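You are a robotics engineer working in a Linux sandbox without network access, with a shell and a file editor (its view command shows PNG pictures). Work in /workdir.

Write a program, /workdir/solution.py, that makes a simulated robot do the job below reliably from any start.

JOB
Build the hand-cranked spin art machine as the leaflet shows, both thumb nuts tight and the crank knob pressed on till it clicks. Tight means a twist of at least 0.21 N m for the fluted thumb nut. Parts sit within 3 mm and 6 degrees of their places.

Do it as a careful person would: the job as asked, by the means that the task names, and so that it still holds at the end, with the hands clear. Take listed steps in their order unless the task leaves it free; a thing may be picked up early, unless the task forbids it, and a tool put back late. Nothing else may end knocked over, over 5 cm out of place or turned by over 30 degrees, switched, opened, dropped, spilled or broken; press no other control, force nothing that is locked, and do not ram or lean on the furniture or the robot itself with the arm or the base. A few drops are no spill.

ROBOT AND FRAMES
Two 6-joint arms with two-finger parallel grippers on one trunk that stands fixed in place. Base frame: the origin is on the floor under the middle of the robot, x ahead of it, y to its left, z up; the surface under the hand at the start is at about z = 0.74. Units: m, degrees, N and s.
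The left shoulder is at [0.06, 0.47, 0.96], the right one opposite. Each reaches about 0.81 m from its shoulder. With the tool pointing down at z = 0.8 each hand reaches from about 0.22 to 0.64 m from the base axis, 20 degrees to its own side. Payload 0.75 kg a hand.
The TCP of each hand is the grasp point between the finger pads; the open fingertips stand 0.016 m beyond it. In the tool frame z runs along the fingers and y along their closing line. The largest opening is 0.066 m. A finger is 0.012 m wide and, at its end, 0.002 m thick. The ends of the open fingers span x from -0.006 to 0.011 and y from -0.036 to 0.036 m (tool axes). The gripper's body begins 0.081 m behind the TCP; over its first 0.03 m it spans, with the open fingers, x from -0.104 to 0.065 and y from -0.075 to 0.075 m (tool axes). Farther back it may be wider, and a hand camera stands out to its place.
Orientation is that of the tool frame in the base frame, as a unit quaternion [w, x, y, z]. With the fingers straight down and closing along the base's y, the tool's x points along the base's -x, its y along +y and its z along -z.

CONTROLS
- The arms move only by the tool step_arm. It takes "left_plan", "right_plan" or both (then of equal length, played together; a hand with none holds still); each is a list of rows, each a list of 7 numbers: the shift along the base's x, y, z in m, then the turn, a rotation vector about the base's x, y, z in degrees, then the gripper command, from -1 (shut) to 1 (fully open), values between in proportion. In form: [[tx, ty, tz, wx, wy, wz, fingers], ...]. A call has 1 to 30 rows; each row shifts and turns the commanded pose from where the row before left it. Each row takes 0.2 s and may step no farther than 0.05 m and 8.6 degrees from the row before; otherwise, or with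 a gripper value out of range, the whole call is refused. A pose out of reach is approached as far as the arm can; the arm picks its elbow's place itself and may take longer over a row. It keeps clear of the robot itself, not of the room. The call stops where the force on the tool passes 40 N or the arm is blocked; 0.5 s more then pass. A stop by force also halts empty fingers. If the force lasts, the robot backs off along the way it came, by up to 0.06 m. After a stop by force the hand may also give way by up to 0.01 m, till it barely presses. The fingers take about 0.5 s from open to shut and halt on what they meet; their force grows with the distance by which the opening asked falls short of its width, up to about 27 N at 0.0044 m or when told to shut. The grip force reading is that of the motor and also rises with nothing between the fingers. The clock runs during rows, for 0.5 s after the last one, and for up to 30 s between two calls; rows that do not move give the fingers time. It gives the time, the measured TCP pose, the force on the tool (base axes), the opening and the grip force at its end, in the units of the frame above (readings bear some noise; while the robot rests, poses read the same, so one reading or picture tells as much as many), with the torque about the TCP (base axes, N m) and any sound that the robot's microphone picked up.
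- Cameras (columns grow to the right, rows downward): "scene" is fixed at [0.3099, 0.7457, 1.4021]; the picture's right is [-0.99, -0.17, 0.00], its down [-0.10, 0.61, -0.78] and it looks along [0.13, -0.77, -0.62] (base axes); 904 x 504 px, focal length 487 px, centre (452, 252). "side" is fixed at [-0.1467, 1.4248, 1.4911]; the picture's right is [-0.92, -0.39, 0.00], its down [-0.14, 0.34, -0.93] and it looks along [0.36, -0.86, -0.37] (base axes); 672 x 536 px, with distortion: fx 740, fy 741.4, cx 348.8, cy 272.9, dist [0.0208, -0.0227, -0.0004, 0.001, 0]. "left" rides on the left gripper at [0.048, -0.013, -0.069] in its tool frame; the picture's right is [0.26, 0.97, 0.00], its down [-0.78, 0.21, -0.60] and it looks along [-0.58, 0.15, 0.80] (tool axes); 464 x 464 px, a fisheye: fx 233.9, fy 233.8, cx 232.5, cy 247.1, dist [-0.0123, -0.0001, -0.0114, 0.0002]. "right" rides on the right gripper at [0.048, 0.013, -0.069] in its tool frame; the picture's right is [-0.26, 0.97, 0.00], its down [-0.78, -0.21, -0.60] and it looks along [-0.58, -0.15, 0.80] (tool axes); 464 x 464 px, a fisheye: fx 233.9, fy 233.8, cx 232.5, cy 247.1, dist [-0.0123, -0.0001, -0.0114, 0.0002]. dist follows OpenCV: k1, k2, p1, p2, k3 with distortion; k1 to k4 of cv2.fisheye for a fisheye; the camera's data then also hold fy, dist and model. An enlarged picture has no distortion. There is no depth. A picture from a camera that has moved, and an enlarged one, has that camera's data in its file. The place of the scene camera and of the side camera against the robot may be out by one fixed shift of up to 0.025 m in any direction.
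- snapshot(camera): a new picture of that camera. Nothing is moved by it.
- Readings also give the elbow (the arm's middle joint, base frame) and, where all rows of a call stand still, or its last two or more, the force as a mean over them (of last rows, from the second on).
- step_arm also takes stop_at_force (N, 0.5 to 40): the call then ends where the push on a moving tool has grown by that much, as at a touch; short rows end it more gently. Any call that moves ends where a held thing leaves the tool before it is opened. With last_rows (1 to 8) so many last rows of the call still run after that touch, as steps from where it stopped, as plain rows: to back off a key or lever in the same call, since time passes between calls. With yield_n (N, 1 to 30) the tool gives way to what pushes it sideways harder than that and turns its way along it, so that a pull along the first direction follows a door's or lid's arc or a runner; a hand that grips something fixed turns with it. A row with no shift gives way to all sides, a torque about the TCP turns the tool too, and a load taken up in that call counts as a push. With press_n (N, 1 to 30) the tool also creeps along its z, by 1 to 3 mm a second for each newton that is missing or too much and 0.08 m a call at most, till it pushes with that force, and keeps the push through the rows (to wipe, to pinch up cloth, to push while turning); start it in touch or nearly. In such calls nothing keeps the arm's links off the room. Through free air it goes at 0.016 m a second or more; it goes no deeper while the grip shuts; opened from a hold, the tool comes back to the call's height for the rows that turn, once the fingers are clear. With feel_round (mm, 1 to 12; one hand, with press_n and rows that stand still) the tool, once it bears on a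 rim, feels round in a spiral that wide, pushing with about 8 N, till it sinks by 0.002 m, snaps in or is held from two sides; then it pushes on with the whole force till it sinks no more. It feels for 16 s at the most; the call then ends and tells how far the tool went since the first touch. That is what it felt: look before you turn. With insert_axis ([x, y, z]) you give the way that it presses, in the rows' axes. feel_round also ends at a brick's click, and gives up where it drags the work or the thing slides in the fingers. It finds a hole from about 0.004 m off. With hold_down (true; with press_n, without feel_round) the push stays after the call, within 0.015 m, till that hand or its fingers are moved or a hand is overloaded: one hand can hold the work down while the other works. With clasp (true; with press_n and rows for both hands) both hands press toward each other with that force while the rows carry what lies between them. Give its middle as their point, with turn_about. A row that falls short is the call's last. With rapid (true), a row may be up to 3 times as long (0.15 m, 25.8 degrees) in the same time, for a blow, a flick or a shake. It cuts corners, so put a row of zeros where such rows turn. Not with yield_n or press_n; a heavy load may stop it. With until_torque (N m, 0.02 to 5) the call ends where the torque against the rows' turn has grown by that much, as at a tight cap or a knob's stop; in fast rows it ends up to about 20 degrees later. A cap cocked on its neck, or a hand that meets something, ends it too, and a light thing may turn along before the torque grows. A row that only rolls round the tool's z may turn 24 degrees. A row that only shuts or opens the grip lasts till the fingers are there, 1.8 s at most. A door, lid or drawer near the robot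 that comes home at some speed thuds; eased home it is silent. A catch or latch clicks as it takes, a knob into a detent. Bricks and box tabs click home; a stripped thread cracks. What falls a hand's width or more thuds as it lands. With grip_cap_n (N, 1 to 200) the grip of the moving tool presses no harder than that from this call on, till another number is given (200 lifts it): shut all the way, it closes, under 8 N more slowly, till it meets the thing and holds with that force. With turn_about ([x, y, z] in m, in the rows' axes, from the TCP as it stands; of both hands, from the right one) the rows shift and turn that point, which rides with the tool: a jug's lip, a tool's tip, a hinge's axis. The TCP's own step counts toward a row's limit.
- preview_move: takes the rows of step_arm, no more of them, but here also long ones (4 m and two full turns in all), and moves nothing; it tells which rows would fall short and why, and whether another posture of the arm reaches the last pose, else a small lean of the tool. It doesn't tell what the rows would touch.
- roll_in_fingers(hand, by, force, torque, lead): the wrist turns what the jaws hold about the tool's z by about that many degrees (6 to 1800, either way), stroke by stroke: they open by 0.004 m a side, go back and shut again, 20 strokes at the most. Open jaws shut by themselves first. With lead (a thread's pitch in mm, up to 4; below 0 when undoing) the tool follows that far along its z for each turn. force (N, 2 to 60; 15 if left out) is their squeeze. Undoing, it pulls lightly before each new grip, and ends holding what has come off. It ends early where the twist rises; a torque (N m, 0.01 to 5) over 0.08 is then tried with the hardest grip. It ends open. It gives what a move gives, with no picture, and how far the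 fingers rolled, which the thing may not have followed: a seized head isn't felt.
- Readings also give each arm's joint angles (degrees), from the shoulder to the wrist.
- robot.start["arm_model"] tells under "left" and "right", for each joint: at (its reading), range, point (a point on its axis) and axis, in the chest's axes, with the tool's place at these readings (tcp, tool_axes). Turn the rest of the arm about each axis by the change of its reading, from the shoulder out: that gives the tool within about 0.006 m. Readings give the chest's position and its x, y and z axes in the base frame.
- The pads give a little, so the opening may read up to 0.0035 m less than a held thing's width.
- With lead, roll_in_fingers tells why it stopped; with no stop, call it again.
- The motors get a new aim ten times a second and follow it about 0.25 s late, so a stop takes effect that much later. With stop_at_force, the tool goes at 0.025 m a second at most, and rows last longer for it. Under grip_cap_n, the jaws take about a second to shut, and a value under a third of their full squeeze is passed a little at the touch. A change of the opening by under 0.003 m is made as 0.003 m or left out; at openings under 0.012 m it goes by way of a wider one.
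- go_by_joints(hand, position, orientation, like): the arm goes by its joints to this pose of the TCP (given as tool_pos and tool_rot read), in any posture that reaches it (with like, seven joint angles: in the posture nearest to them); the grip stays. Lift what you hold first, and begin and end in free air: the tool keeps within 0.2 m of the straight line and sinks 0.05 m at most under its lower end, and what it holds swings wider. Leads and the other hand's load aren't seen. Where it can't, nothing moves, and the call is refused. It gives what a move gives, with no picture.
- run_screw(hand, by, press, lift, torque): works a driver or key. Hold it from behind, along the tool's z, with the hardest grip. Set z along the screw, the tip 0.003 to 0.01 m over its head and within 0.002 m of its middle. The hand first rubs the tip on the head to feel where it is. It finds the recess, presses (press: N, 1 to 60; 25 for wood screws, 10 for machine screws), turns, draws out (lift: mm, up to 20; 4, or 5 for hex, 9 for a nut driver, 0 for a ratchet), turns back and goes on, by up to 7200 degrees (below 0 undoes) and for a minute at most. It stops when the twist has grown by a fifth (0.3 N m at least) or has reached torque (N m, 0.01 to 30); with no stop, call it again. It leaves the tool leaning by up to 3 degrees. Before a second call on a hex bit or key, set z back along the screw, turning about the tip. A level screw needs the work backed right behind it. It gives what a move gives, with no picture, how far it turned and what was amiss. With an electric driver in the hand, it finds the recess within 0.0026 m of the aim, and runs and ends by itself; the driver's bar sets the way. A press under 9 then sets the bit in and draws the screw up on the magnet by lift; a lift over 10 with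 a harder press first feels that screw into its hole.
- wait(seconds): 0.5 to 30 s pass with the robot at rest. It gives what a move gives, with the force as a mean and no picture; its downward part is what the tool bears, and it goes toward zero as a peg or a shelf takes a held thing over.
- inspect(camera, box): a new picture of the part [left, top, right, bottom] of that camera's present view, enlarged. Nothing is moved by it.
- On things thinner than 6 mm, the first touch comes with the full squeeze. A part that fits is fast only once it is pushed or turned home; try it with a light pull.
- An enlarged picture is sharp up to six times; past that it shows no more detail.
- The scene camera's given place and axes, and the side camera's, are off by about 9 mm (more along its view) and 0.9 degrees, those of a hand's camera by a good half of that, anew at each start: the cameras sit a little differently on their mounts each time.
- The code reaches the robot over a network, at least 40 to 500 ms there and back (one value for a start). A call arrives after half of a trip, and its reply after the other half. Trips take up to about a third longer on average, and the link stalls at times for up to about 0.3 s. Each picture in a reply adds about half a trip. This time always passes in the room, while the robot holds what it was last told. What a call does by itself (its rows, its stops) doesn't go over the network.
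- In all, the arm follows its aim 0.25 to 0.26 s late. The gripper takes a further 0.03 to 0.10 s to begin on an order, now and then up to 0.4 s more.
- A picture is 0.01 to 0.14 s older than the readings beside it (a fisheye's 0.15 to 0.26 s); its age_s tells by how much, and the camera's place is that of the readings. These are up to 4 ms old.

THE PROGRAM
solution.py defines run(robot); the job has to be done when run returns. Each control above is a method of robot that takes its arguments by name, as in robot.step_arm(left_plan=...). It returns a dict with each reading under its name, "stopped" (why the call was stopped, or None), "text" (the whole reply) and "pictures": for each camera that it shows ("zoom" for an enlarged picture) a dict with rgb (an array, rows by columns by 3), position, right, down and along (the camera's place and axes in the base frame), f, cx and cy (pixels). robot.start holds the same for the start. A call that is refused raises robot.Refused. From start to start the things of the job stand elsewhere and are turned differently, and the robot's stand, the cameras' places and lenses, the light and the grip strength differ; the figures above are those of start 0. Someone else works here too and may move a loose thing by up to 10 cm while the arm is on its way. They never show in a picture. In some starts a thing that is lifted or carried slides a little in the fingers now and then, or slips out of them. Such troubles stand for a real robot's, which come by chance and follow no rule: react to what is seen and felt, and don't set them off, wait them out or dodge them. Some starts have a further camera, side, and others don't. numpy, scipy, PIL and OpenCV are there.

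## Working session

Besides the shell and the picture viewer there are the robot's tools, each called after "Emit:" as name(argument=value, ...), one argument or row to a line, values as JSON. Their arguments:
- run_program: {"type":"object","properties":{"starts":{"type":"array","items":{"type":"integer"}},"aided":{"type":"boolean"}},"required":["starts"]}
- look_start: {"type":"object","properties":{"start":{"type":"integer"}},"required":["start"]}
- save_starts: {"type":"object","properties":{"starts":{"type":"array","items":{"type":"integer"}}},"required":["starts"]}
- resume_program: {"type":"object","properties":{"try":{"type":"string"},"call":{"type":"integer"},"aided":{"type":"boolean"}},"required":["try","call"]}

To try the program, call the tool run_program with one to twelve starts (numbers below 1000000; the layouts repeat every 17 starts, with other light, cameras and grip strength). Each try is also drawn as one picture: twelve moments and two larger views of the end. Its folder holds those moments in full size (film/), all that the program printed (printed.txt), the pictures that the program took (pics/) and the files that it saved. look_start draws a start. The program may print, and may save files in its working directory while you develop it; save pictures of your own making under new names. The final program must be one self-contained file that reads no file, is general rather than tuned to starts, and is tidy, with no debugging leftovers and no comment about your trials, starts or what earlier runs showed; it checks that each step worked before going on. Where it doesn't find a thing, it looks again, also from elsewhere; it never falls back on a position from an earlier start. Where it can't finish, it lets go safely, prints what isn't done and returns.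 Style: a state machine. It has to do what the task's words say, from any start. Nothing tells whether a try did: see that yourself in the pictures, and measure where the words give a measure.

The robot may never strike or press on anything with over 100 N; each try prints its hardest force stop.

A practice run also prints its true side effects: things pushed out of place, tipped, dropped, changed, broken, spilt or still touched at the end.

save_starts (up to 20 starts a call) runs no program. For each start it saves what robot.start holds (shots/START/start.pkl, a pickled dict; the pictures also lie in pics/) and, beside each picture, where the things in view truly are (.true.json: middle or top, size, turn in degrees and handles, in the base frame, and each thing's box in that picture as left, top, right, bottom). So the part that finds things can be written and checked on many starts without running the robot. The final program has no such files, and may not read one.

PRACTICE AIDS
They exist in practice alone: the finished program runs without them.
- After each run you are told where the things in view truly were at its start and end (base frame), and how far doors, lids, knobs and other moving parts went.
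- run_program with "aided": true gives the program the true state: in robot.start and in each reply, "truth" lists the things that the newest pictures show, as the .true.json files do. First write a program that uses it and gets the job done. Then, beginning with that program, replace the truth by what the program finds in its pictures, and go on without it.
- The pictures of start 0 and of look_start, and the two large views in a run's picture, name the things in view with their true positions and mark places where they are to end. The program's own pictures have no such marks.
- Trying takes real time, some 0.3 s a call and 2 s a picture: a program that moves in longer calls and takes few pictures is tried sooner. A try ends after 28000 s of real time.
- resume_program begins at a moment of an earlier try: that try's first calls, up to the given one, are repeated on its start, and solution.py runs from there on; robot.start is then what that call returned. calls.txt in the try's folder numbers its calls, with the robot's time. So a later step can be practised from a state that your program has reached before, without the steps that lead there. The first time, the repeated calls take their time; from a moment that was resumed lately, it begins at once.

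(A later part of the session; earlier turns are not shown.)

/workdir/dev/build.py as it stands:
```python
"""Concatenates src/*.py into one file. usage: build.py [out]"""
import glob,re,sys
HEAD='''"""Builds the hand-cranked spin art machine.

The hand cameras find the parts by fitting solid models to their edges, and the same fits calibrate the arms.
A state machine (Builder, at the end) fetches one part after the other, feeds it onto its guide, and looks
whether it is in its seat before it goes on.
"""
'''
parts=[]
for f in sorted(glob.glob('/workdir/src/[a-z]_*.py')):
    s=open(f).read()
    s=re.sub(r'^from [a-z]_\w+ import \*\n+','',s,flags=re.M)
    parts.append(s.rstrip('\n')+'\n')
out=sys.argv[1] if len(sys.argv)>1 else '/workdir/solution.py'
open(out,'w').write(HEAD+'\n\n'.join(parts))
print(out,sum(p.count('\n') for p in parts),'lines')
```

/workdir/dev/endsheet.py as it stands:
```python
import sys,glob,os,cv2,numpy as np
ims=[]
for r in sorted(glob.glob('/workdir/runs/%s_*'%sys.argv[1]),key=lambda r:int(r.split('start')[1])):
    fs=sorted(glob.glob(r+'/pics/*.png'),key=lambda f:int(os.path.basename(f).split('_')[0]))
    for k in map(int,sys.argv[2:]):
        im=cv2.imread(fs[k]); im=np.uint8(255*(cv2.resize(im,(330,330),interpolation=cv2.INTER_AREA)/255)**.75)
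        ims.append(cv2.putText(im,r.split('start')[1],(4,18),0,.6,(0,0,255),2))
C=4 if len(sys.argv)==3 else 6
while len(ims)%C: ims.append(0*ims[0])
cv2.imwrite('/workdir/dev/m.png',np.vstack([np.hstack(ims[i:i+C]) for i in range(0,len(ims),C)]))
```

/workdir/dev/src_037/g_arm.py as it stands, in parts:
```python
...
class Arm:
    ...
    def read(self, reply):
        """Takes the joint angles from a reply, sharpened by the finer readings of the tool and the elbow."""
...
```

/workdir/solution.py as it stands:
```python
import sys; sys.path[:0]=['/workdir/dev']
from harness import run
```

```bash
cd /workdir; python3 dev/endsheet.py 037 -4; ls -la dev/m.png
```

```text
-rw-r--r-- 1 agent agent 2003530 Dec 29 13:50 dev/m.png
```

View /workdir/dev/m.png

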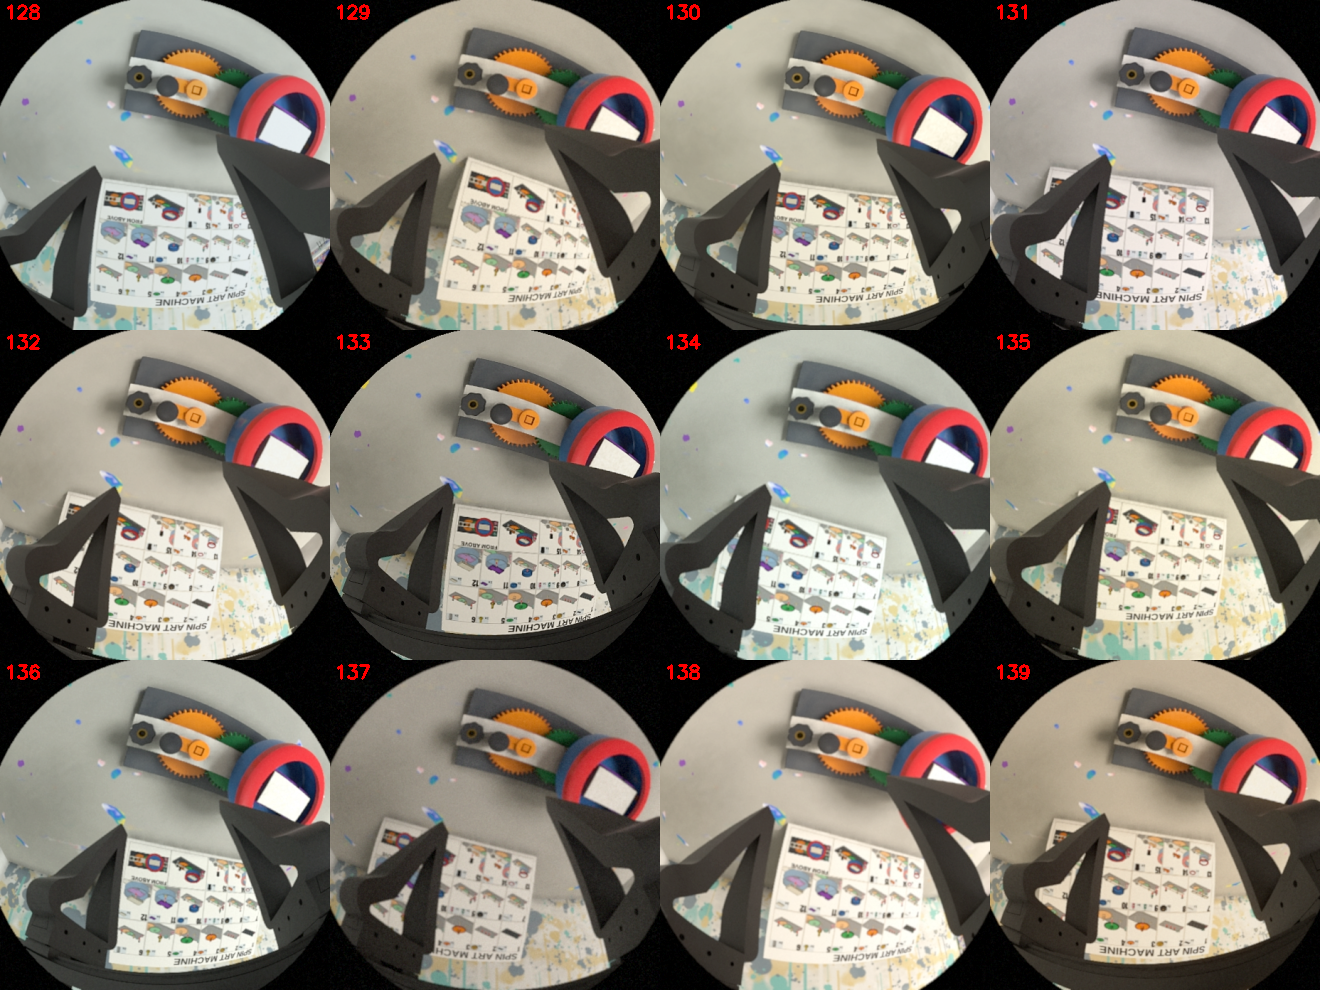

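```bash
cd /workdir; sed -n 1,380p src/l_task.py
```

```text
from k_plan import *


# ---------------------------------------------------------------- the job

# A part, what it goes on, its seat there (mm), the heights over the seat at which it meets a guide (mm),
# and the angle after which it looks the same again if it is to lie in line with the base.
Step = collections.namedtuple("Step", "kind support seat entries period")
STEPS = (*(Step("bush", "base", (x, 0, BUSH_FOOT), (33,), 0) for x in (CRANK_X, MIDDLE_X, SPINDLE_X)),
         Step("crank gear", "base", (CRANK_X, 0, GEAR_FOOT), (25,), 90),
         Step("double gear", "base", (MIDDLE_X, 0, GEAR_FOOT), (25,), 0),
         Step("spindle gear", "base", (SPINDLE_X, 0, GEAR_FOOT), (25,), 90),
         *(Step("pillar", "base", (x, 0, PLATE_TOP), (59,), 0) for x in (STUD_X, -STUD_X)),
         Step("bridge", "base", (0, 0, BRIDGE_FOOT), (37, 21), 0),
         *(Step("nut", "base", (x, 0, BRIDGE_TOP), (10,), 0) for x in (STUD_X, -STUD_X)),
         Step("teal bottle", "base", (-STUD_X, HOLDER_Y, PLATE_TOP), (14.3,), 0),
         Step("pink bottle", "base", (-STUD_X, -HOLDER_Y, PLATE_TOP), (14.3,), 0),
         Step("bowl", "bridge", (SPINDLE_X, 0, 8), (12,), 0),
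         Step("cradle", "spindle gear", (0, 0, 57.3), (12.7,), 180),
         Step("canvas", "cradle", (0, 0, 17), (7,), 0),
         Step("ring", "bowl", (0, 0, RING_FOOT), (8.4,), 0),
         Step("crank arm", "crank gear", (0, 0, 41.5), (12.5,), 360),
         Step("knob", "crank arm", (CRANK_THROW, 0, 12), (15.8,), 0))
TURNS = {"bridge": (0,), "cradle": (0, 90, 180, 270), "canvas": (0, 180), "crank arm": (0, 90, 180, 270)}
# What turns with the works: a part, what rides on it, which of the two is gripped to turn them, and their period.
TURNING = (("crank arm", "knob", "knob", 360), ("cradle", "canvas", "cradle", 180))
LANDMARKS = ("bridge", "bowl", "ring")
PATIENCE = 12
PITCH, FLUTE, ROLL_END, STROKES = 0.00125, 45, 154, 18
FULL_TWIST, LEAST_TWIST = 0.4, 0.34
HALF_TOOTH = 13


class Builder:
    """The state machine. Each state is a method that gives the next state, or None at the end."""

    def __init__(self, robot):
        self.world, self.faults = World(robot), (Setback, robot.Refused, ValueError, LookupError, cv2.error)
        self.arm = self.move = self.attempt = self.trouble = None
        self.surveyed = False
        self.begin(0)

    def begin(self, done):
        self.done, self.tries, self.world.setbacks, self.world.shunned = done, collections.Counter(), 0, []
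        self.scouted, self.tight, self.spin = False, False, 0.0

    def run(self, state):
        while state:
            try:
                state = state()
            except self.faults as fault:
                self.trouble, state = fault, self.recover

    @property
    def step(self):
        return STEPS[min(self.done, len(STEPS) - 1)]

    @property
    def support(self):
        return self.world.first(self.step.support)

    @property
    def clicked(self):
        return any(arm.clicked for arm in self.world.arms.values())

    def count(self, what):
        self.tries[what] += 1
        return self.tries[what]

    # -- getting about

    def travel(self, arm, goal):
        for other in self.world.arms.values():
            if other is not arm:
                self.park(other)
        self.fly(arm, goal)

    def fly(self, arm, goal):
        self.arm, arm.parked = arm, False
        arm.take_aim()
        arm.glide(Space(self.world).route(arm, goal))

    def park(self, arm):
        if not arm.parked:
            self.fly(arm, pose(tool_rotation(0), (0.25, 0.42 * SIDES[arm.side], 1.03)))
            arm.parked = True

    def rise(self, height=HOVER, pace=0.012):
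        self.arm.line(within_reach(self.arm, raised(self.arm.hand, height)), pace, free=False)

    def view(self, arm, point, distance, heading=0, lean=0):
        """Brings the arm's camera to look at a point. Tells whether it can get there."""
        goal = viewpoint(Space(self.world), arm, point, distance, heading, lean)
        if goal is not None:
            arm.asked = OPEN
            self.travel(arm, goal)
            arm.rest()
        return goal is not None

    def nearer_arm(self, point):
        return self.world.arms["left" if point[1] > 0 else "right"]

    # -- finding things

    def calibrate(self):
        """Each arm learns its errors from its own fingers and from the base."""
        world = self.world
        for side, arm in world.arms.items():
            for x, y in ((0.43, 0.1), (0.43, -0.1), (0.35, 0.25), (0.5, 0.0), (0.35, -0.25)):
                if self.view(arm, (x, y * SIDES[side], TABLE_Z), 0.33, -15 * SIDES[side]) and arm.calibrate_mount() \
                        and (world.base in world.look(arm) if world.base else world.find_base(arm)):
                    break
            else:
                raise Setback("the base is not to be seen")
            for heading, lean, distance in ((-60, 15, 0.3), (15, 25, 0.27)):
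                if self.view(arm, world.base.middle + (0, 0.05 * SIDES[side], 0), distance, heading * SIDES[side], lean):
                    world.observe(arm, [arm.picture(), arm.close_up(world.base.points)], [world.base])
        return self.survey

    def vantages(self, wander=0.0):
        grid = np.array([(x, side * y, 0) for side in (-1, 1) for x, y in ((-0.1, 0.12), (0.15, 0.12), (0.15, 0.42), (-0.1, 0.42))])
        random = np.random.default_rng(self.count("vantages"))
        return [(self.world.base.pose[:3, 3] + offset + wander * random.uniform(-1, 1, 3) * (0.07, 0.12, 0),
                 wander * random.uniform(-70, 70)) for offset in grid]

    def scan(self, point, heading, distance, kinds):
        world, arm = self.world, self.nearer_arm(point)
        if self.view(arm, point, distance, heading):
            world.look(arm)
            if not world.leaflet:
                world.find_leaflet(arm)
            world.discover(arm, kinds or world.missing())

    def survey(self):
        for point, heading in self.vantages():
            self.scan(point, heading, 0.3, KIT)
        for point, heading in self.vantages(1.0):
            if self.world.missing():
                self.scan(point, heading, 0.25, None)
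        self.surveyed = True
        return self.choose

    def search(self):
        """Looks for the part that is due, first round where it was, and from new places each time."""
        world, kind = self.world, self.step.kind
        if self.count("search") > PATIENCE or self.tries["in vain"] > 4:
            self.trouble = f"the {kind} is not to be found"
            return self.give_up
        if self.tries["search"] > 1:
            world.fallen.add(kind)
        if self.tries["in vain"]:
            world.distrust()
        places = self.vantages(1.0)
        for lost in [thing for thing in world.things if thing.kind == kind and thing.doubted][-1:]:
            places.sort(key=lambda place: np.linalg.norm(place[0] - lost.middle))
            places = [(lost.middle, heading) for _, heading in places[:2]] + places
        known = len(world.loose(kind))
        for point, heading in places:
            if len(world.loose(kind)) <= known:
                self.scan(point, heading, 0.24, None)
        self.tries["in vain"] += not world.loose(kind)
        return self.choose

    def scout(self):
        """Looks at the square that the next part goes on."""
        gear = self.support
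        top = apply(gear.pose, (0, 0, self.step.seat[2] / 1e3))
        for arm in sorted(self.world.arms.values(), key=lambda arm: -top[1] * SIDES[arm.side]):
            for heading in (-30, 15):
                if self.view(arm, top, 0.16, heading * SIDES[arm.side], 10):
                    self.world.observe(arm, [arm.picture()], self.landmarks())
                    self.scouted = self.world.find_square(arm, gear)
                    if self.scouted:
                        return self.choose
        raise Setback(f"the square on the {gear.kind} is not to be seen")

    def landmarks(self):
        return [self.world.base] + [thing for thing in self.world.certain if thing.seat is not None and thing.kind not in SQUARES
                                    and thing.kind in (*LANDMARKS, self.step.support)]

    # -- choosing

    def seats(self, part):
        """The poses in which the part is in its place, and what it costs that they are out of line with the base."""
        step, support = self.step, self.support
        place = apply(support.pose, np.array(step.seat) / 1e3)
        angles = yaw(support.pose) + support.square + np.array(TURNS.get(step.kind, ANY_WAY), float)
        askew = np.abs(wrapped(angles - yaw(self.world.base.pose), step.period or 360)) * bool(step.period)
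        overhangs = (step.kind == "crank arm") & (askew > askew.min())
        costs = np.where(overhangs, np.inf, np.minimum(askew / 15, 1) + askew / 90)
        return np.array([pose(rot_z(angle - part.square), place) for angle in angles]), costs

    def best_move(self):
        parts, seat = self.world.loose(self.step.kind), apply(self.support.pose, np.array(self.step.seat) / 1e3)
        parts = [part for part in parts if np.linalg.norm((part.middle - seat)[:2]) < 0.04] or parts
        move = cheapest_move(clearing(self.world) if self.step.kind == "teal bottle" else ())
        if move is NO_MOVE:
            move = plan(self.world, parts, *self.seats(parts[0]), self.step.entries[0] / 1e3 + 0.015)
        return move

    def choose(self):
        if self.done == len(STEPS):
            return self.straighten
        kind = self.step.kind
        if self.count("choice") % PATIENCE == 0:
            raise Setback(f"there is no headway with the {kind}")
        lost = kind in self.world.fallen and kind in self.world.missing()
        if not self.world.loose(kind) or lost and not self.tries["search"]:
            return self.search
        if self.step.support in SQUARES and not self.scouted:
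            return self.scout
        self.move = self.best_move()
        part = self.world.loose(kind)[0]
        if kind == "bridge" and self.move.cost > 7 and self.count("tow") <= 2 and self.push(part, towing(self.world, part)):
            return self.choose
        if self.move is NO_MOVE and self.count("shove") % 3 and self.push(part, shoving(self.world, part)):
            return self.choose
        if self.move is NO_MOVE:
            for part in self.world.loose(kind):
                part.doubted = True
            raise Setback(f"the {kind} can't be taken")
        return self.approach

    # -- fetching

    def hover(self, arm, part, grasp):
        """Goes over a part and looks whether it is still there."""
        self.travel(arm, within_reach(arm, backed(part.pose @ grasp, HOVER)))
        arm.rest()
        self.world.look(arm)
        there = self.world.confirm(arm, part, self.round_pad(part, grasp))
        if not there:
            self.world.fallen |= {part.kind} if self.count("gone") > 1 else set()
            self.world.discover(arm, self.world.missing())
        return there

    @staticmethod
    def round_pad(part, grasp):
        points = part.points
        return points[(np.linalg.norm(points - apply(part.pose @ grasp, PAD), axis=1) < 0.065) | (part.shape.radius < 0.06)]

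    def approach(self):
        move = self.move
        arm, part, planned = move.arm, move.part, move.part.middle
        arm.asked, self.attempt = opening_for(move.grasp.width), part.pose @ move.grasp.taken
        if not self.hover(arm, part, move.grasp.taken):
            return self.choose
        if part.kind in SQUARES and tilt(part.pose) < 20:
            self.world.find_square(arm, part)
        self.move = self.best_move() if self.world.loose(self.step.kind) else NO_MOVE
        if self.move.part is not part or self.move.arm is not arm:
            if self.count("rethink") % 2 or np.linalg.norm(part.middle - planned) > 0.008:
                return self.choose
            self.move = move
        off = difference(backed(part.pose @ self.move.grasp.taken, HOVER), arm.hand)
        arm.asked = opening_for(self.move.grasp.width)
        if np.linalg.norm(off[:2]) > 0.012 or np.linalg.norm(off[3:]) > 0.15:
            if not self.hover(arm, part, self.move.grasp.taken):
                return self.choose
        return self.take

    def reach_down(self, arm, part, grasp):
        """Lowers the fingers to a pose on the part, with a last look on the way."""
        arm.home_in(within_reach(arm, backed(part.pose @ grasp, HOVER)), PAD, 0.003, tries=2)
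        arm.line(backed(part.pose @ grasp, 0.012), 0.015)
        arm.rest()
        view = arm.picture()
        if part.seat is not None:
            self.world.observe(arm, [view], self.landmarks())
        elif not self.world.confirm(arm, part, self.round_pad(part, grasp)):
            raise Setback(f"the {part.kind} is not where it was")
        goal = part.pose @ grasp
        arm.line(backed(goal, 0.004), 0.006)
        arm.home_in(backed(goal, 0.004), PAD, 0.0012, 0.03, 3)
        arm.line(goal, 0.004, free=False)
        arm.home_in(goal, PAD, 0.0015, 0.03, 1, free=False)

    def take(self):
        arm, part, grasp = self.arm, self.move.part, self.move.grasp
        self.attempt = part.pose @ grasp.taken
        self.reach_down(arm, part, grasp.taken)
        arm.grip(0)
        if not self.grips():
            self.world.belief.reset(part, on_table(part))
            raise Setback(f"the fingers missed the {part.kind}")
        self.world.things.remove(part)
        arm.held, arm.grasp = part, grasp.held
        if part.points[:, 2].min() < TABLE_Z + 0.004 and not part.propped:
            part.home = part.pose
        part.propped = False
        if part.kind == "nut" and self.depth_on_guide() and tilt(part.pose) < 5:
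            return self.tighten
        self.lift()
        arm.rest()
        self.look_at_hold()
        self.attempt = None
        return self.carry

    def depth_on_guide(self):
        """How far down the held part is on the guide that leads to its seat."""
        arm = self.arm
        off = difference(arm.hand @ inv(arm.grasp), self.seats(arm.held)[0][0])
        return max(self.step.entries[0] / 1e3 - off[2], 0) * (np.linalg.norm(off[:2]) < 0.005)

    def lift(self):
        self.rise(0.015 + self.depth_on_guide(), 0.008)

    def grips(self):
        return -0.006 < self.arm.opening - self.move.grasp.width < 0.003

    def look_at_hold(self, *also):
        arm = self.arm
        if not self.grips():
            raise Setback(f"the {arm.held.kind} has slipped")
        arm.own_things()
        views = [arm.picture(), arm.close_up(np.vstack([self.round_pad(arm.held, arm.grasp), *also]))]
        self.world.check_hold(arm, views)
        return views

    def push(self, part, way):
        """Slides a part over the table with the shut fingers. Tells whether there was a way to try."""
        if not way:
            return False
        (arm, touch, slide), before = way, part.pose
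        arm.asked = 0.02
        if self.hover(arm, part, touch) and np.linalg.norm(difference(part.pose, before)[3:]) < 0.4:
            arm.grip(0)
            self.reach_down(arm, part, touch)
            part.pose = shift(*slide) @ part.pose
            self.world.belief.reset(part, spread([8, 8, 0.3], [0.3, 0.3, 4]))
            with contextlib.suppress(Stopped):
                arm.line(part.pose @ touch, 0.005, free=False, stop_at_force=28)
            arm.line(shift(*-0.004 * unit(slide)) @ arm.hand, free=False)
            self.rise()
            arm.asked = OPEN
            self.hover(arm, part, touch)
        return True

    # -- placing

    @property
    def goal(self):
        move = self.move
        return self.seats(move.part)[0][move.seat] @ pose(rot_z(self.spin)) if move.spot is None else move.spot

    def hand_over_goal(self, height):
        return raised(self.goal, height) @ self.arm.grasp

    def carry(self):
        """Brings the part over its goal; a bottle higher, so that it stands out from its holder of the same colour."""
        self.spin, height = 0.0, self.step.entries[0] / 1e3 if self.move.spot is None else 0.0
        self.travel(self.arm, within_reach(self.arm, self.hand_over_goal(height + (0.04 if "bottle" in self.move.part.kind else 0.012))))
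        return self.insert if self.move.spot is None else self.set_down

    @property
    def offset(self):
        """The twist that takes the held part from its goal to where it is."""
        return difference(self.arm.hand @ inv(self.arm.grasp), self.goal)

    def sink(self, height, pace=0.005, free=False):
        """Lowers the part in one go till its foot is so high over its goal."""
        self.arm.line(self.hand_over_goal(height), pace, free=free)

    def feed(self, height, sway=0.0015, twist=0.0, patience=9, clear=np.inf, stride=0.002, bias=np.zeros(2)):
        """Lowers the part in small steps, so that it presses lightly at most. Where it is held up, it is worked
        sideways and to and fro. Above the height `clear` it touches nothing. Tells whether it got down."""
        arm, stalls, lowest = self.arm, 0, self.offset[2]
        lever = np.clip(arm.held.shape.radius, 0.04, 0.16)
        while self.offset[2] > height + 0.001 and stalls < patience:
            level = max(self.offset[2] - stride, height) - 0.0005 * min(stalls, 4)
            search = max(stalls - 2, 0)
            aside = bias + sway * min(search / 2, 1.5) * np.array([np.cos(2.4 * search), np.sin(2.4 * search)])
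            turn = np.radians(twist) * min(stalls, 4) / 4 * (-1) ** stalls
            arm.nudge(twisted(self.goal, np.r_[aside, level, 0, 0, turn]) @ arm.grasp, inv(arm.grasp)[:3, 3], lever,
                      free=level > clear)
            stalls = stalls + 1 if self.offset[2] > lowest - 0.0008 else 0
            lowest = min(lowest, self.offset[2]) if stalls == 0 else lowest
            bias = np.clip(bias - 0.6 * self.offset[:2], -0.002, 0.002) if stalls in (1, 2) else bias * 0.7
        return self.offset[2] <= height + 0.001
```

```bash
cd /workdir; sed -n 380,709p src/l_task.py
```

```text
    def set_down(self):
        self.arm.rest()
        self.look_at_hold()
        self.sink(0.005)
        for height, patience in ((0.0015, 6), (0.0, 2)):
            self.feed(height, 0.0, patience=patience, clear=0.002)
        return self.topple if self.move.topples else self.release

    def topple(self):
        """Lets a tilted part fall on its feet, and draws the fingers out from under it."""
        arm, part = self.arm, self.arm.held
        self.hand_over()
        arm.grip(OPEN)
        arm.line(within_reach(arm, withdrawn(arm.hand, part)), 0.01, free=False)
        self.rise()
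        part.doubted = True
        self.world.fallen.add(part.kind)
        return self.choose

    def line_up(self, entry):
        """Looks at the part and its seat, and brings the part's mouth right over its guide."""
        arm, world = self.arm, self.world
        arm.rest()
        guide = apply(self.goal, np.outer((0, entry), UP))
        views = self.look_at_hold(guide)
        if arm.held.score < GOOD_FIT and self.count("unclear") <= 2:
            raise Setback(f"it is unclear how the {arm.held.kind} is held")
        world.observe(arm, views, self.landmarks())
        for height in (entry + 0.008, entry + 0.004):
            if self.offset[2] > height + 0.0015:
                self.sink(height, 0.004, free=True)
        self.centre(min(self.offset[2], entry + 0.004), free=True)
        if np.linalg.norm(self.offset[:2]) > 0.004:
            self.tries["retry"] += 1
            raise Setback(f"the {arm.held.kind} can't be brought over its seat")

    def centre(self, height, free=False):
        arm = self.arm
        arm.home_in(self.hand_over_goal(height), inv(arm.grasp)[:3, 3], 0.0009, np.clip(arm.held.shape.radius, 0.04, 0.16), 3,
                    free=free)

    def ease(self):
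        """Frees a part that is held up on its guide: lifts it a little, sets it straight and turns a gear's teeth on."""
        height = self.offset[2] + 0.003
        self.sink(height)
        self.arm.rest()
        self.look_at_hold()
        if "gear" in self.step.kind:
            self.spin += np.sign(self.arm.rolled) * HALF_TOOTH / self.count("spin") ** 0.5
        self.sink(height)
        self.centre(height)

    def insert(self):
        step = self.step
        for arm in self.world.arms.values():
            arm.clicked = False
        for entry in [entry / 1e3 for entry in step.entries]:
            self.line_up(entry)
            if step.kind == "nut":
                for patience in (3, 7):
                    if self.offset[2] > entry - 0.001:
                        self.feed(entry - 0.003, patience=patience, clear=entry)
                if self.offset[2] > entry - 0.0003 and self.count("perched") <= 2:
                    raise Setback("the nut does not sink over the tip of its stud")
                return self.tighten
            if not self.feed(max(entry - 0.006, 0.0), twist=4 * (step.kind in TURNS), clear=entry):
                raise Setback(f"the {step.kind} does not go on")
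        low, stride = (0.003, 0.002) if step.kind == "knob" else (0.001, 0.004)
        for attempt in range(3):
            away = np.clip(-self.offset[:2], -0.0012, 0.0012) * bool(attempt)
            if attempt:
                self.ease()
            self.feed(low, 0.0005 + 0.0005 * attempt, 4 * ("gear" in step.kind), 4 + attempt, stride=stride, bias=away)
            if self.offset[2] < low + 0.0025:
                return self.release
        raise Setback(f"the {step.kind} does not go home")

    def hand_over(self):
        """The held part is taken to stay where it is."""
        arm = self.arm
        arm.own_things()
        self.world.add(arm.held, on_table(arm.held))
        arm.held = None

    def let_go(self):
        self.arm.grip(opening_for(self.move.grasp.width))
        self.arm.line(within_reach(self.arm, backed(self.arm.hand, HOVER)), 0.012, free=False)

    def release(self):
        arm, part, goal = self.arm, self.arm.held, self.goal
        self.hand_over()
        self.let_go()
        if self.move.spot is not None:
            part.pose = goal
            if not self.hover(arm, part, self.move.grasp.held):
                self.world.fallen.add(part.kind)
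            return self.choose
        return self.press if part.kind == "knob" else self.check

    def tighten(self):
        """Screws the nut down stroke by stroke, briskly while it is high. A grip off its middle can bind,
        so the nut counts as tight only once it takes the full twist in two grips running."""
        arm, height, turned, twists, self.tight = self.arm, self.offset[2], 0.0, 0, False
        start = shift(*(self.goal[:3, 3] - apply(arm.hand, ON_AXIS))[:2]) @ arm.hand
        self.hand_over()
        for _ in range(STROKES):
            before = arm.rolled
            brisk = height - (turned + ROLL_END - before) / 360 * PITCH > 0.0006
            resists = twists or self.stroke(23.9 if brisk else 8)
            twists = twists + 1 if resists and self.grips() and self.twist_home() else 0
            turned += arm.rolled - before
            if twists == 2:
                self.tight = True
                print(f"The nut holds a twist of {arm.twist:.2f} N m.")
            if self.tight or not self.grips():
                break
            arm.grip(opening_for(self.move.grasp.width))
            arm.take_aim()
            arm.roll(-FLUTE * ((arm.rolled + ROLL_END + 8) // FLUTE), 23.9)
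            lower = arm.joints_for(raised(start, -min(turned / 360 * PITCH, height)))
            arm.home_in(arm.hand_at(np.r_[lower[:5], arm.q[5]]), PAD, 0.001, tries=2, free=False)
            arm.grip(0)
        self.let_go()
        return self.check

    def stroke(self, pace):
        """Turns the hand as far as the wrist goes. Tells whether the twist rose before that."""
        try:
            self.arm.roll(ROLL_END - self.arm.rolled, pace, until_torque=0.2)
        except Stopped:
            return True
        return False

    def twist_home(self):
        """Turns on a little at a time. Tells whether the nut has taken the full twist and keeps most of it at rest.
        A weak grip slips before that, so a little less is asked after each miss."""
        arm, wanted = self.arm, max(FULL_TWIST - 0.02 * self.tries["twist"], LEAST_TWIST)
        for _ in range(14):
            arm.roll(1.2, 2)
            if arm.twist > wanted:
                arm.rest(1.0)
                if arm.twist > 0.75 * wanted:
                    return True
        self.count("twist")
        return False

    def press(self):
        """Pushes the knob down with the shut fingers, harder and harder till it clicks."""
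        knob = self.move.part
        arm, touch = pressing(self.world, knob)
        arm.asked = OPEN
        self.travel(arm, within_reach(arm, raised(knob.pose @ touch, 0.03)))
        arm.rest()
        found, aside = self.measure(), np.zeros(2)
        if found.score < GOOD_FIT or np.linalg.norm(difference(found.pose, self.goal)[:2]) > 0.004:
            return self.check
        top = pose(knob.pose[:3, :3], found.pose[:3, 3]) @ touch
        arm.grip(0)
        for height in (0.008, 0.003):
            arm.line(raised(top, height), 0.005)
        arm.home_in(raised(top, 0.003), (0, 0, TIP), 0.001, 0.03, 3)
        with contextlib.suppress(Stopped):
            for depth in np.arange(0.003, 0.06, 0.003):
                aside += 0.7 * arm.miss(top, (0, 0, TIP))[:2]
                arm.follow([arm.joints_for(shift(*aside, -depth) @ top)], free=False)
                if self.clicked or arm.force[2] > 36:
                    break
        self.rise(0.004, 0.002)
        self.rise(0.03)
        arm.grip(OPEN)
        return self.check

    def measure(self):
        """The part as one look finds it near its seat."""
        arm, world, part = self.arm, self.world, self.move.part
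        part.pose = self.goal
        views = [arm.picture(), arm.close_up(self.round_pad(part, self.move.grasp.held))]
        world.observe(arm, views, self.landmarks())
        others, tries = [thing for thing in world.scene(arm) if thing is not part], []
        for height in np.arange(0, self.step.entries[0] / 1e3, 0.006):
            tries.append(Thing(part.kind, raised(self.goal, height)))
            tries[-1].score = fit_alone(views, arm.camera, tries[-1], others, spread([1, 1, 3], [2, 2, 10]), 5).overall
            if tries[-1].score > GOOD_FIT + 0.15:
                break
        return max(tries, key=lambda thing: thing.score)

    def in_seat(self, found):
        off = difference(found.pose, self.goal)
        return found.score > GOOD_FIT and np.linalg.norm(off[:2]) < 0.003 and tilt(found.pose) < 4 \
            and abs(off[2]) < (0.003 if self.tight else 0.002)

    def check(self):
        """Looks whether the part is in its seat, if need be from other sides. If it isn't, it counts as loose again."""
        arm, world, part = self.arm, self.world, self.move.part
        arm.rest()
        world.settle()
        last_known, looks = part.pose, [self.measure()]
        for heading in (-45, 0):
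            if not self.in_seat(looks[-1]) and self.view(arm, part.middle, 0.17 + part.shape.radius, heading * SIDES[arm.side], 25):
                looks.append(self.measure())
        if part.kind == "knob" and self.in_seat(looks[-1]) and not self.clicked:
            self.trouble = "the knob does not click"
            return self.press if self.count("press") < 3 else self.give_up
        if not (self.in_seat(looks[-1]) or part.kind == "knob" and self.clicked) or part.kind == "nut" and not self.tight:
            found = max(looks, key=lambda thing: thing.score)
            part.doubted = found.score < GOOD_FIT
            part.pose = last_known if part.doubted else found.pose
            world.fallen.add(part.kind)
            world.belief.tie(part, world.base, spread([1, 1, 1.5], [1, 1, 5]))
            raise Setback(f"the {part.kind} is not in its seat")
        part.pose = pose(rot_z(yaw(looks[-1].pose)), (*looks[-1].pose[:2, 3], self.goal[2, 3]))
        part.seat, part.doubted = inv(world.base.pose) @ part.pose, False
        world.settle()
        self.begin(self.done + 1)
        return self.choose

    def straighten(self):
        """The press on the knob may have turned the works. Brings the crank, then the cradle, in line with the base."""
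        world = self.world
        for wheel, rider, handle, period in TURNING:
            wheel, rider, handle = map(world.first, (wheel, rider, handle))
            seat = next(step.seat for step in STEPS if step.kind == rider.kind)
            rider.seat = wheel.seat @ shift(*np.array(seat) / 1e3)
            rider.pose = world.base.pose @ rider.seat
            arm = self.nearer_arm(wheel.middle - (0, 0.03, 0))
            for heading, lean in ((-30, 5), (10, 5), (-60, 20), (35, 20)):
                if self.view(arm, rider.middle, 0.2, heading * SIDES[arm.side], lean):
                    world.observe(arm, [arm.picture()], [world.base, *map(world.first, LANDMARKS)])
                    if world.find_turn(arm, wheel, rider, range(-90, 90, 10)):
                        break
            else:
                self.trouble = f"the {wheel.kind} and the {rider.kind} are not to be seen in their place"
                return self.give_up
            askew = wrapped(yaw(wheel.pose) - yaw(world.base.pose), period)
            if abs(askew) > (3.5 if self.tries[wheel.kind] < 3 else 5):
                self.trouble = f"the {wheel.kind} does not come in line"
                if self.count(wheel.kind) > PATIENCE:
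                    return self.give_up
                self.turn(handle, -askew, wheel, rider)
                return self.straighten
        print("Done: all parts are in their seats, the nuts are tight and the knob has clicked.")
        return self.finish

    def turn(self, handle, whole, wheel, rider):
        """Grips a seated part and swings it about the wheel's axis by the whole angle, or as far as there is room."""
        axis = wheel.pose[:3, 3]
        for degrees in whole / np.array([1, 2, 4]):
            planner = Planner(self.world, handle, [swung(handle.pose, degrees, axis)], ignored=rider)
            move = cheapest_move(planner.direct())
            if move is not NO_MOVE:
                break
        else:
            raise Setback(f"the {handle.kind} can't be turned")
        arm, opening = move.arm, opening_for(move.grasp.width)
        arm.asked = opening
        self.travel(arm, within_reach(arm, raised(handle.pose @ move.grasp.held, HOVER)))
        arm.rest()
        self.world.observe(arm, [arm.picture()], [self.world.base, *map(self.world.first, LANDMARKS)])
        self.reach_down(arm, handle, move.grasp.held)
        arm.grip(0)
        start = arm.hand
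        arm.glide([swung(start, angle, axis) for angle in np.linspace(0, degrees, 12)], 0.004, free=False)
        arm.home_in(swung(start, degrees, axis), PAD, 0.001, tries=2, free=False)
        for thing in (wheel, rider):
            thing.pose = swung(thing.pose, degrees, axis)
            thing.seat = inv(self.world.base.pose) @ thing.pose
        arm.grip(opening)
        self.rise()

    # -- ends

    def recover(self):
        """Gets the hand free after a setback. A held part is tried again, and now and then taken anew."""
        arm, world = self.arm, self.world
        print(f"Setback: {self.trouble}.")
        world.setbacks += 1
        if world.setbacks > PATIENCE:
            return self.give_up
        if self.attempt is not None:
            world.shunned, self.attempt = [*world.shunned, self.attempt], None
        if arm and arm.held and self.grips():
            self.lift()
            if self.count("retry") < 3 and arm.held.score > GOOD_FIT:
                return self.carry
            self.tries["retry"] = 0
            return self.put_back
        over_seat = arm and arm.held and self.move.spot is None and np.linalg.norm(self.offset[:2]) < 0.06
        if arm and arm.held:
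            arm.held.doubted = True
            world.fallen.add(arm.held.kind)
            self.hand_over()
        if arm:
            arm.grip(max(arm.asked, opening_for(arm.opening)))
            self.rise()
        return self.check if over_seat else self.choose if self.surveyed else self.calibrate

    def put_back(self):
        if self.move.part.home is not None:
            self.move = self.move._replace(spot=self.move.part.home, topples=False)
        return self.carry

    def give_up(self):
        """Tells what is not done, and sets down what is held."""
        left = [step.kind for step in STEPS[self.done:]] or ["lining up the crank and the cradle"]
        print(f"Not done: {', '.join(left)} ({self.trouble})")
        arm = self.arm
        with contextlib.suppress(*self.faults):
            if arm and arm.held and arm.held.home is not None:
                self.lift()
                self.put_back()
                self.carry()
                self.set_down()
        with contextlib.suppress(*self.faults):
            if arm:
                if arm.held:
                    self.hand_over()
                arm.grip(max(arm.asked, opening_for(arm.opening)))
                self.rise()
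        return self.finish

    def finish(self):
        for arm in 2 * list(self.world.arms.values()):
            with contextlib.suppress(*self.faults):
                self.park(arm)


def run(robot):
    builder = Builder(robot)
    builder.run(builder.calibrate)
```

```bash
cd /workdir; W=230 python3 dev/lg.py 037_start130 520 575 | head -50; echo ------; W=230 python3 dev/lg.py 037_start139 350 400 | head -30
```

```text
521 feed to 31.0 True (0.4 -0.9|37.1)(-1.2 0.2|35.3)(0.9 0.4|35.3)(-0.5 0.3|35.3)(-0.5 0.2|32.2)(-0.6 -0.9|33.9)(0.4 0.6|33.9)(-0.2 -0.3|30.4) [0 -0.1 1.9] F [5.3 -3.6 -0.4]
524 hold True 88 moved(tool) [0. 0 0. 0 0 -0.] open 44.4
524 obs l d [0 0 0 0 0 0.] base:89
525 sink to 25.0 [1.2 -0.6 27.7 -0.4 -0.3 -0.3]
528 home 1.0 in 3 [0.8 0.4 0.9 0 0. 0 ]
534 feed to 15.0 True (0.9 -0.8|25.9)(-1.2 -0.1|23.5)(-1.0 0.6|20.6)(0.7 -0.6|20.6)(0.0 -0.5|20.0)(-0.1 0.9|14.2) [0 -0.5 0.4] F [8. -8.4 -7.2]
541 feed to 1.0 False (-0.3 0.2|9.2)(-0.0 0.0|5.4)(0.7 -0.5|2.8)(0.7 -0.6|2.8)(0.6 -0.7|2.8)(1.1 -0.8|2.8)(0.9 -1.2|2.7) [-0.6 -0.2 0.1] F [5.7 -3.8 6.2]
541 RELEASE 8 bridge
543 CHECK 8 bridge
546 obs l d [0 0 0 0 0 0.] base:87
546 alone bridge 84 [0.8 -0.9 2.7 -0.6 0.7 0 ]
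550 obs l d [0. 0 0.1 0 0 0 ] base:82
550 alone bridge 85 [0.3 -0.6 3.5 -0.7 0.4 0.1]
554 obs l d [0.4 0.1 0.1 0 0 0 ] base:78
554 alone bridge 88 [0.5 -0.8 2.9 -0.8 0.4 0 ]
554 SETBACK the bridge is not in its seat
554 RECOVER 8 bridge
556 CHOOSE 8 bridge
556 plan 0.5 left bridge [387.8 51.1] lean 3 seat cpu 0.2
556 APPROACH 8 bridge
559 obs l d [-0.1 0 -0.1 0 0 0 ] base:95
559 obs l d [0.1 0.1 0 0 0 0. ] nut:87 nut:100 bridge:86
560 obs l d [0 0 0. 0 0. -0.] bridge:88
560 plan 0.1 left bridge [388.2 51. ] lean 3 seat cpu 0.2
560 TAKE 8 bridge
564 obs l d [0.1 0 0.1 0 0. 0 ] bridge:94
568 home 0.6 in 3 [-0.1 0.4 -0.8 0.1 -0.1 0.1]
570 home 0.7 in 1 [-0.1 0.2 1.2 0.1 0 0 ]
575 hold True 88 moved(tool) [-0.4 0 1.1 0.1 0.3 0 ] open 44.4
575 CARRY 8 bridge
------
350 INSERT 5 spindle gear
353 hold True 89 moved(tool) [0.1 0.1 -0.1 -0.1 0 0.1] open 20.1
353 obs r d [0.1 0 -0.1 0 0. 0 ] base:85
354 sink to 33.0 [-0.1 -1.5 30.5 -0.4 0.2 0.1]
355 home 0.7 in 1 [0.4 0.2 -0.9 -0.1 0.2 0.2]
366 feed to 19.0 False (0.6 1.0|27.8)(0.2 -1.0|24.3)(0.3 0.1|24.7)(0.4 0.0|24.7)(0.4 0.1|24.7)(0.4 0.2|24.7)(0.4 0.2|24.7)(1.7 1.6|25.3)(-0.4 0.7|24.4)(1.6 1.4|24.5)(1.7 1.4|24.6) [0 0.2 0.3] F [-2.8 -2.7 5. ]
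366 SETBACK the spindle gear does not go on
366 RECOVER 5 spindle gear
367 CARRY 5 spindle gear
368 INSERT 5 spindle gear
371 hold True 88 moved(tool) [1.5 0.3 -1. 0 3.3 1.4] open 20.1
371 obs r d [0. 0 0.2 0 0 0 ] base:82
372 sink to 33.0 [1.5 -1.1 29.6 -0.2 0.1 -0.2]
375 home 3.0 in 3 [0.9 1.7 4.5 0.4 0.2 0.2]
388 feed to 19.0 True (-0.0 0.2|31.2)(-0.2 -0.4|29.7)(0.1 -0.4|27.3)(-0.1 0.3|26.4)(0.0 0.3|25.0)(0.1 0.2|25.1)(0.2 0.4|25.0)(0.4 0.4|25.0)(0.3 0.4|25.1)(0.4 0.3|25.0)(1.1 1.3|25.1)(-0.1 0.3|22.0)(-0.1 0.1|19.6) [1.8 -1. -0.2] F [
```

```bash
cd /workdir; python3 dev/build.py; wc solution.py; head -60 solution.py; python3 -c "
import ast,sys
s=open('solution.py').read(); t=ast.parse(s)
print([ (n.names[0].name if isinstance(n,ast.Import) else n.module) for n in t.body if isinstance(n,(ast.Import,ast.ImportFrom))])
import solution; print(solution.run)
"; grep -nE "open\(|pickle|np\.load|imread|imwrite|truth|debug|trial|start [0-9]|run [0-9]" solution.py | head -20; python3 -m pyflakes solution.py 2>&1 | head
```

```text
/workdir/solution.py 2765 lines
  2793  17119 144385 solution.py
"""Builds the hand-cranked spin art machine.

The hand cameras find the parts by fitting solid models to their edges, and the same fits calibrate the arms.
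A state machine (Builder, at the end) fetches one part after the other, feeds it onto its guide, and looks
whether it is in its seat before it goes on.
"""
import collections
import contextlib
import copy
import functools
import itertools

import numpy as np
import cv2
from scipy import ndimage, optimize, spatial


# ---------------------------------------------------------------- geometry

UP = np.array([0.0, 0.0, 1.0])


def unit(v):
    v = np.asarray(v, float)
    return v / max(np.linalg.norm(v), 1e-12)


def rot(vec):
    """Rotation matrix of a rotation vector in radians."""
    return cv2.Rodrigues(np.asarray(vec, float))[0]


def rotvec(R):
    w = np.array([R[2, 1] - R[1, 2], R[0, 2] - R[2, 0], R[1, 0] - R[0, 1]]) / 2
    s, c = np.linalg.norm(w), (np.trace(R[:3, :3]) - 1) / 2
    if c < -0.9:
        return cv2.Rodrigues(np.ascontiguousarray(R[:3, :3]))[0].ravel()
    return w * (np.arctan2(s, c) / s if s > 1e-12 else 1.0)


def rot_z(degrees):
    return rot([0, 0, np.radians(degrees)])


def pose(R=None, p=(0, 0, 0)):
    T = np.eye(4)
    if R is not None:
        T[:3, :3] = R
    T[:3, 3] = p
    return T


def shift(x=0.0, y=0.0, z=0.0):
    return pose(None, (x, y, z))


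def inv(T):
    return pose(T[:3, :3].T, -T[:3, :3].T @ T[:3, 3])


['collections', 'contextlib', 'copy', 'functools', 'itertools', 'numpy', 'cv2', 'scipy']
<function run at 0x7f4076ed3ce0>
1511:        for trial, (root, slide) in enumerate([(near / 4, 0), (near, 0), (wide, 0), *((wide, slide) for slide in slides)]):
1517:            if trial and lead > 0.78:
python3.13: No module named pyflakes
```

```bash
cd /workdir; cp solution.py dev/sol_038.py; ls runs | tail -5; df -h . | tail -1
```

```text
037_start135
037_start136
037_start137
037_start138
037_start139
/dev/vda        252G   13G   69G  16% /
```

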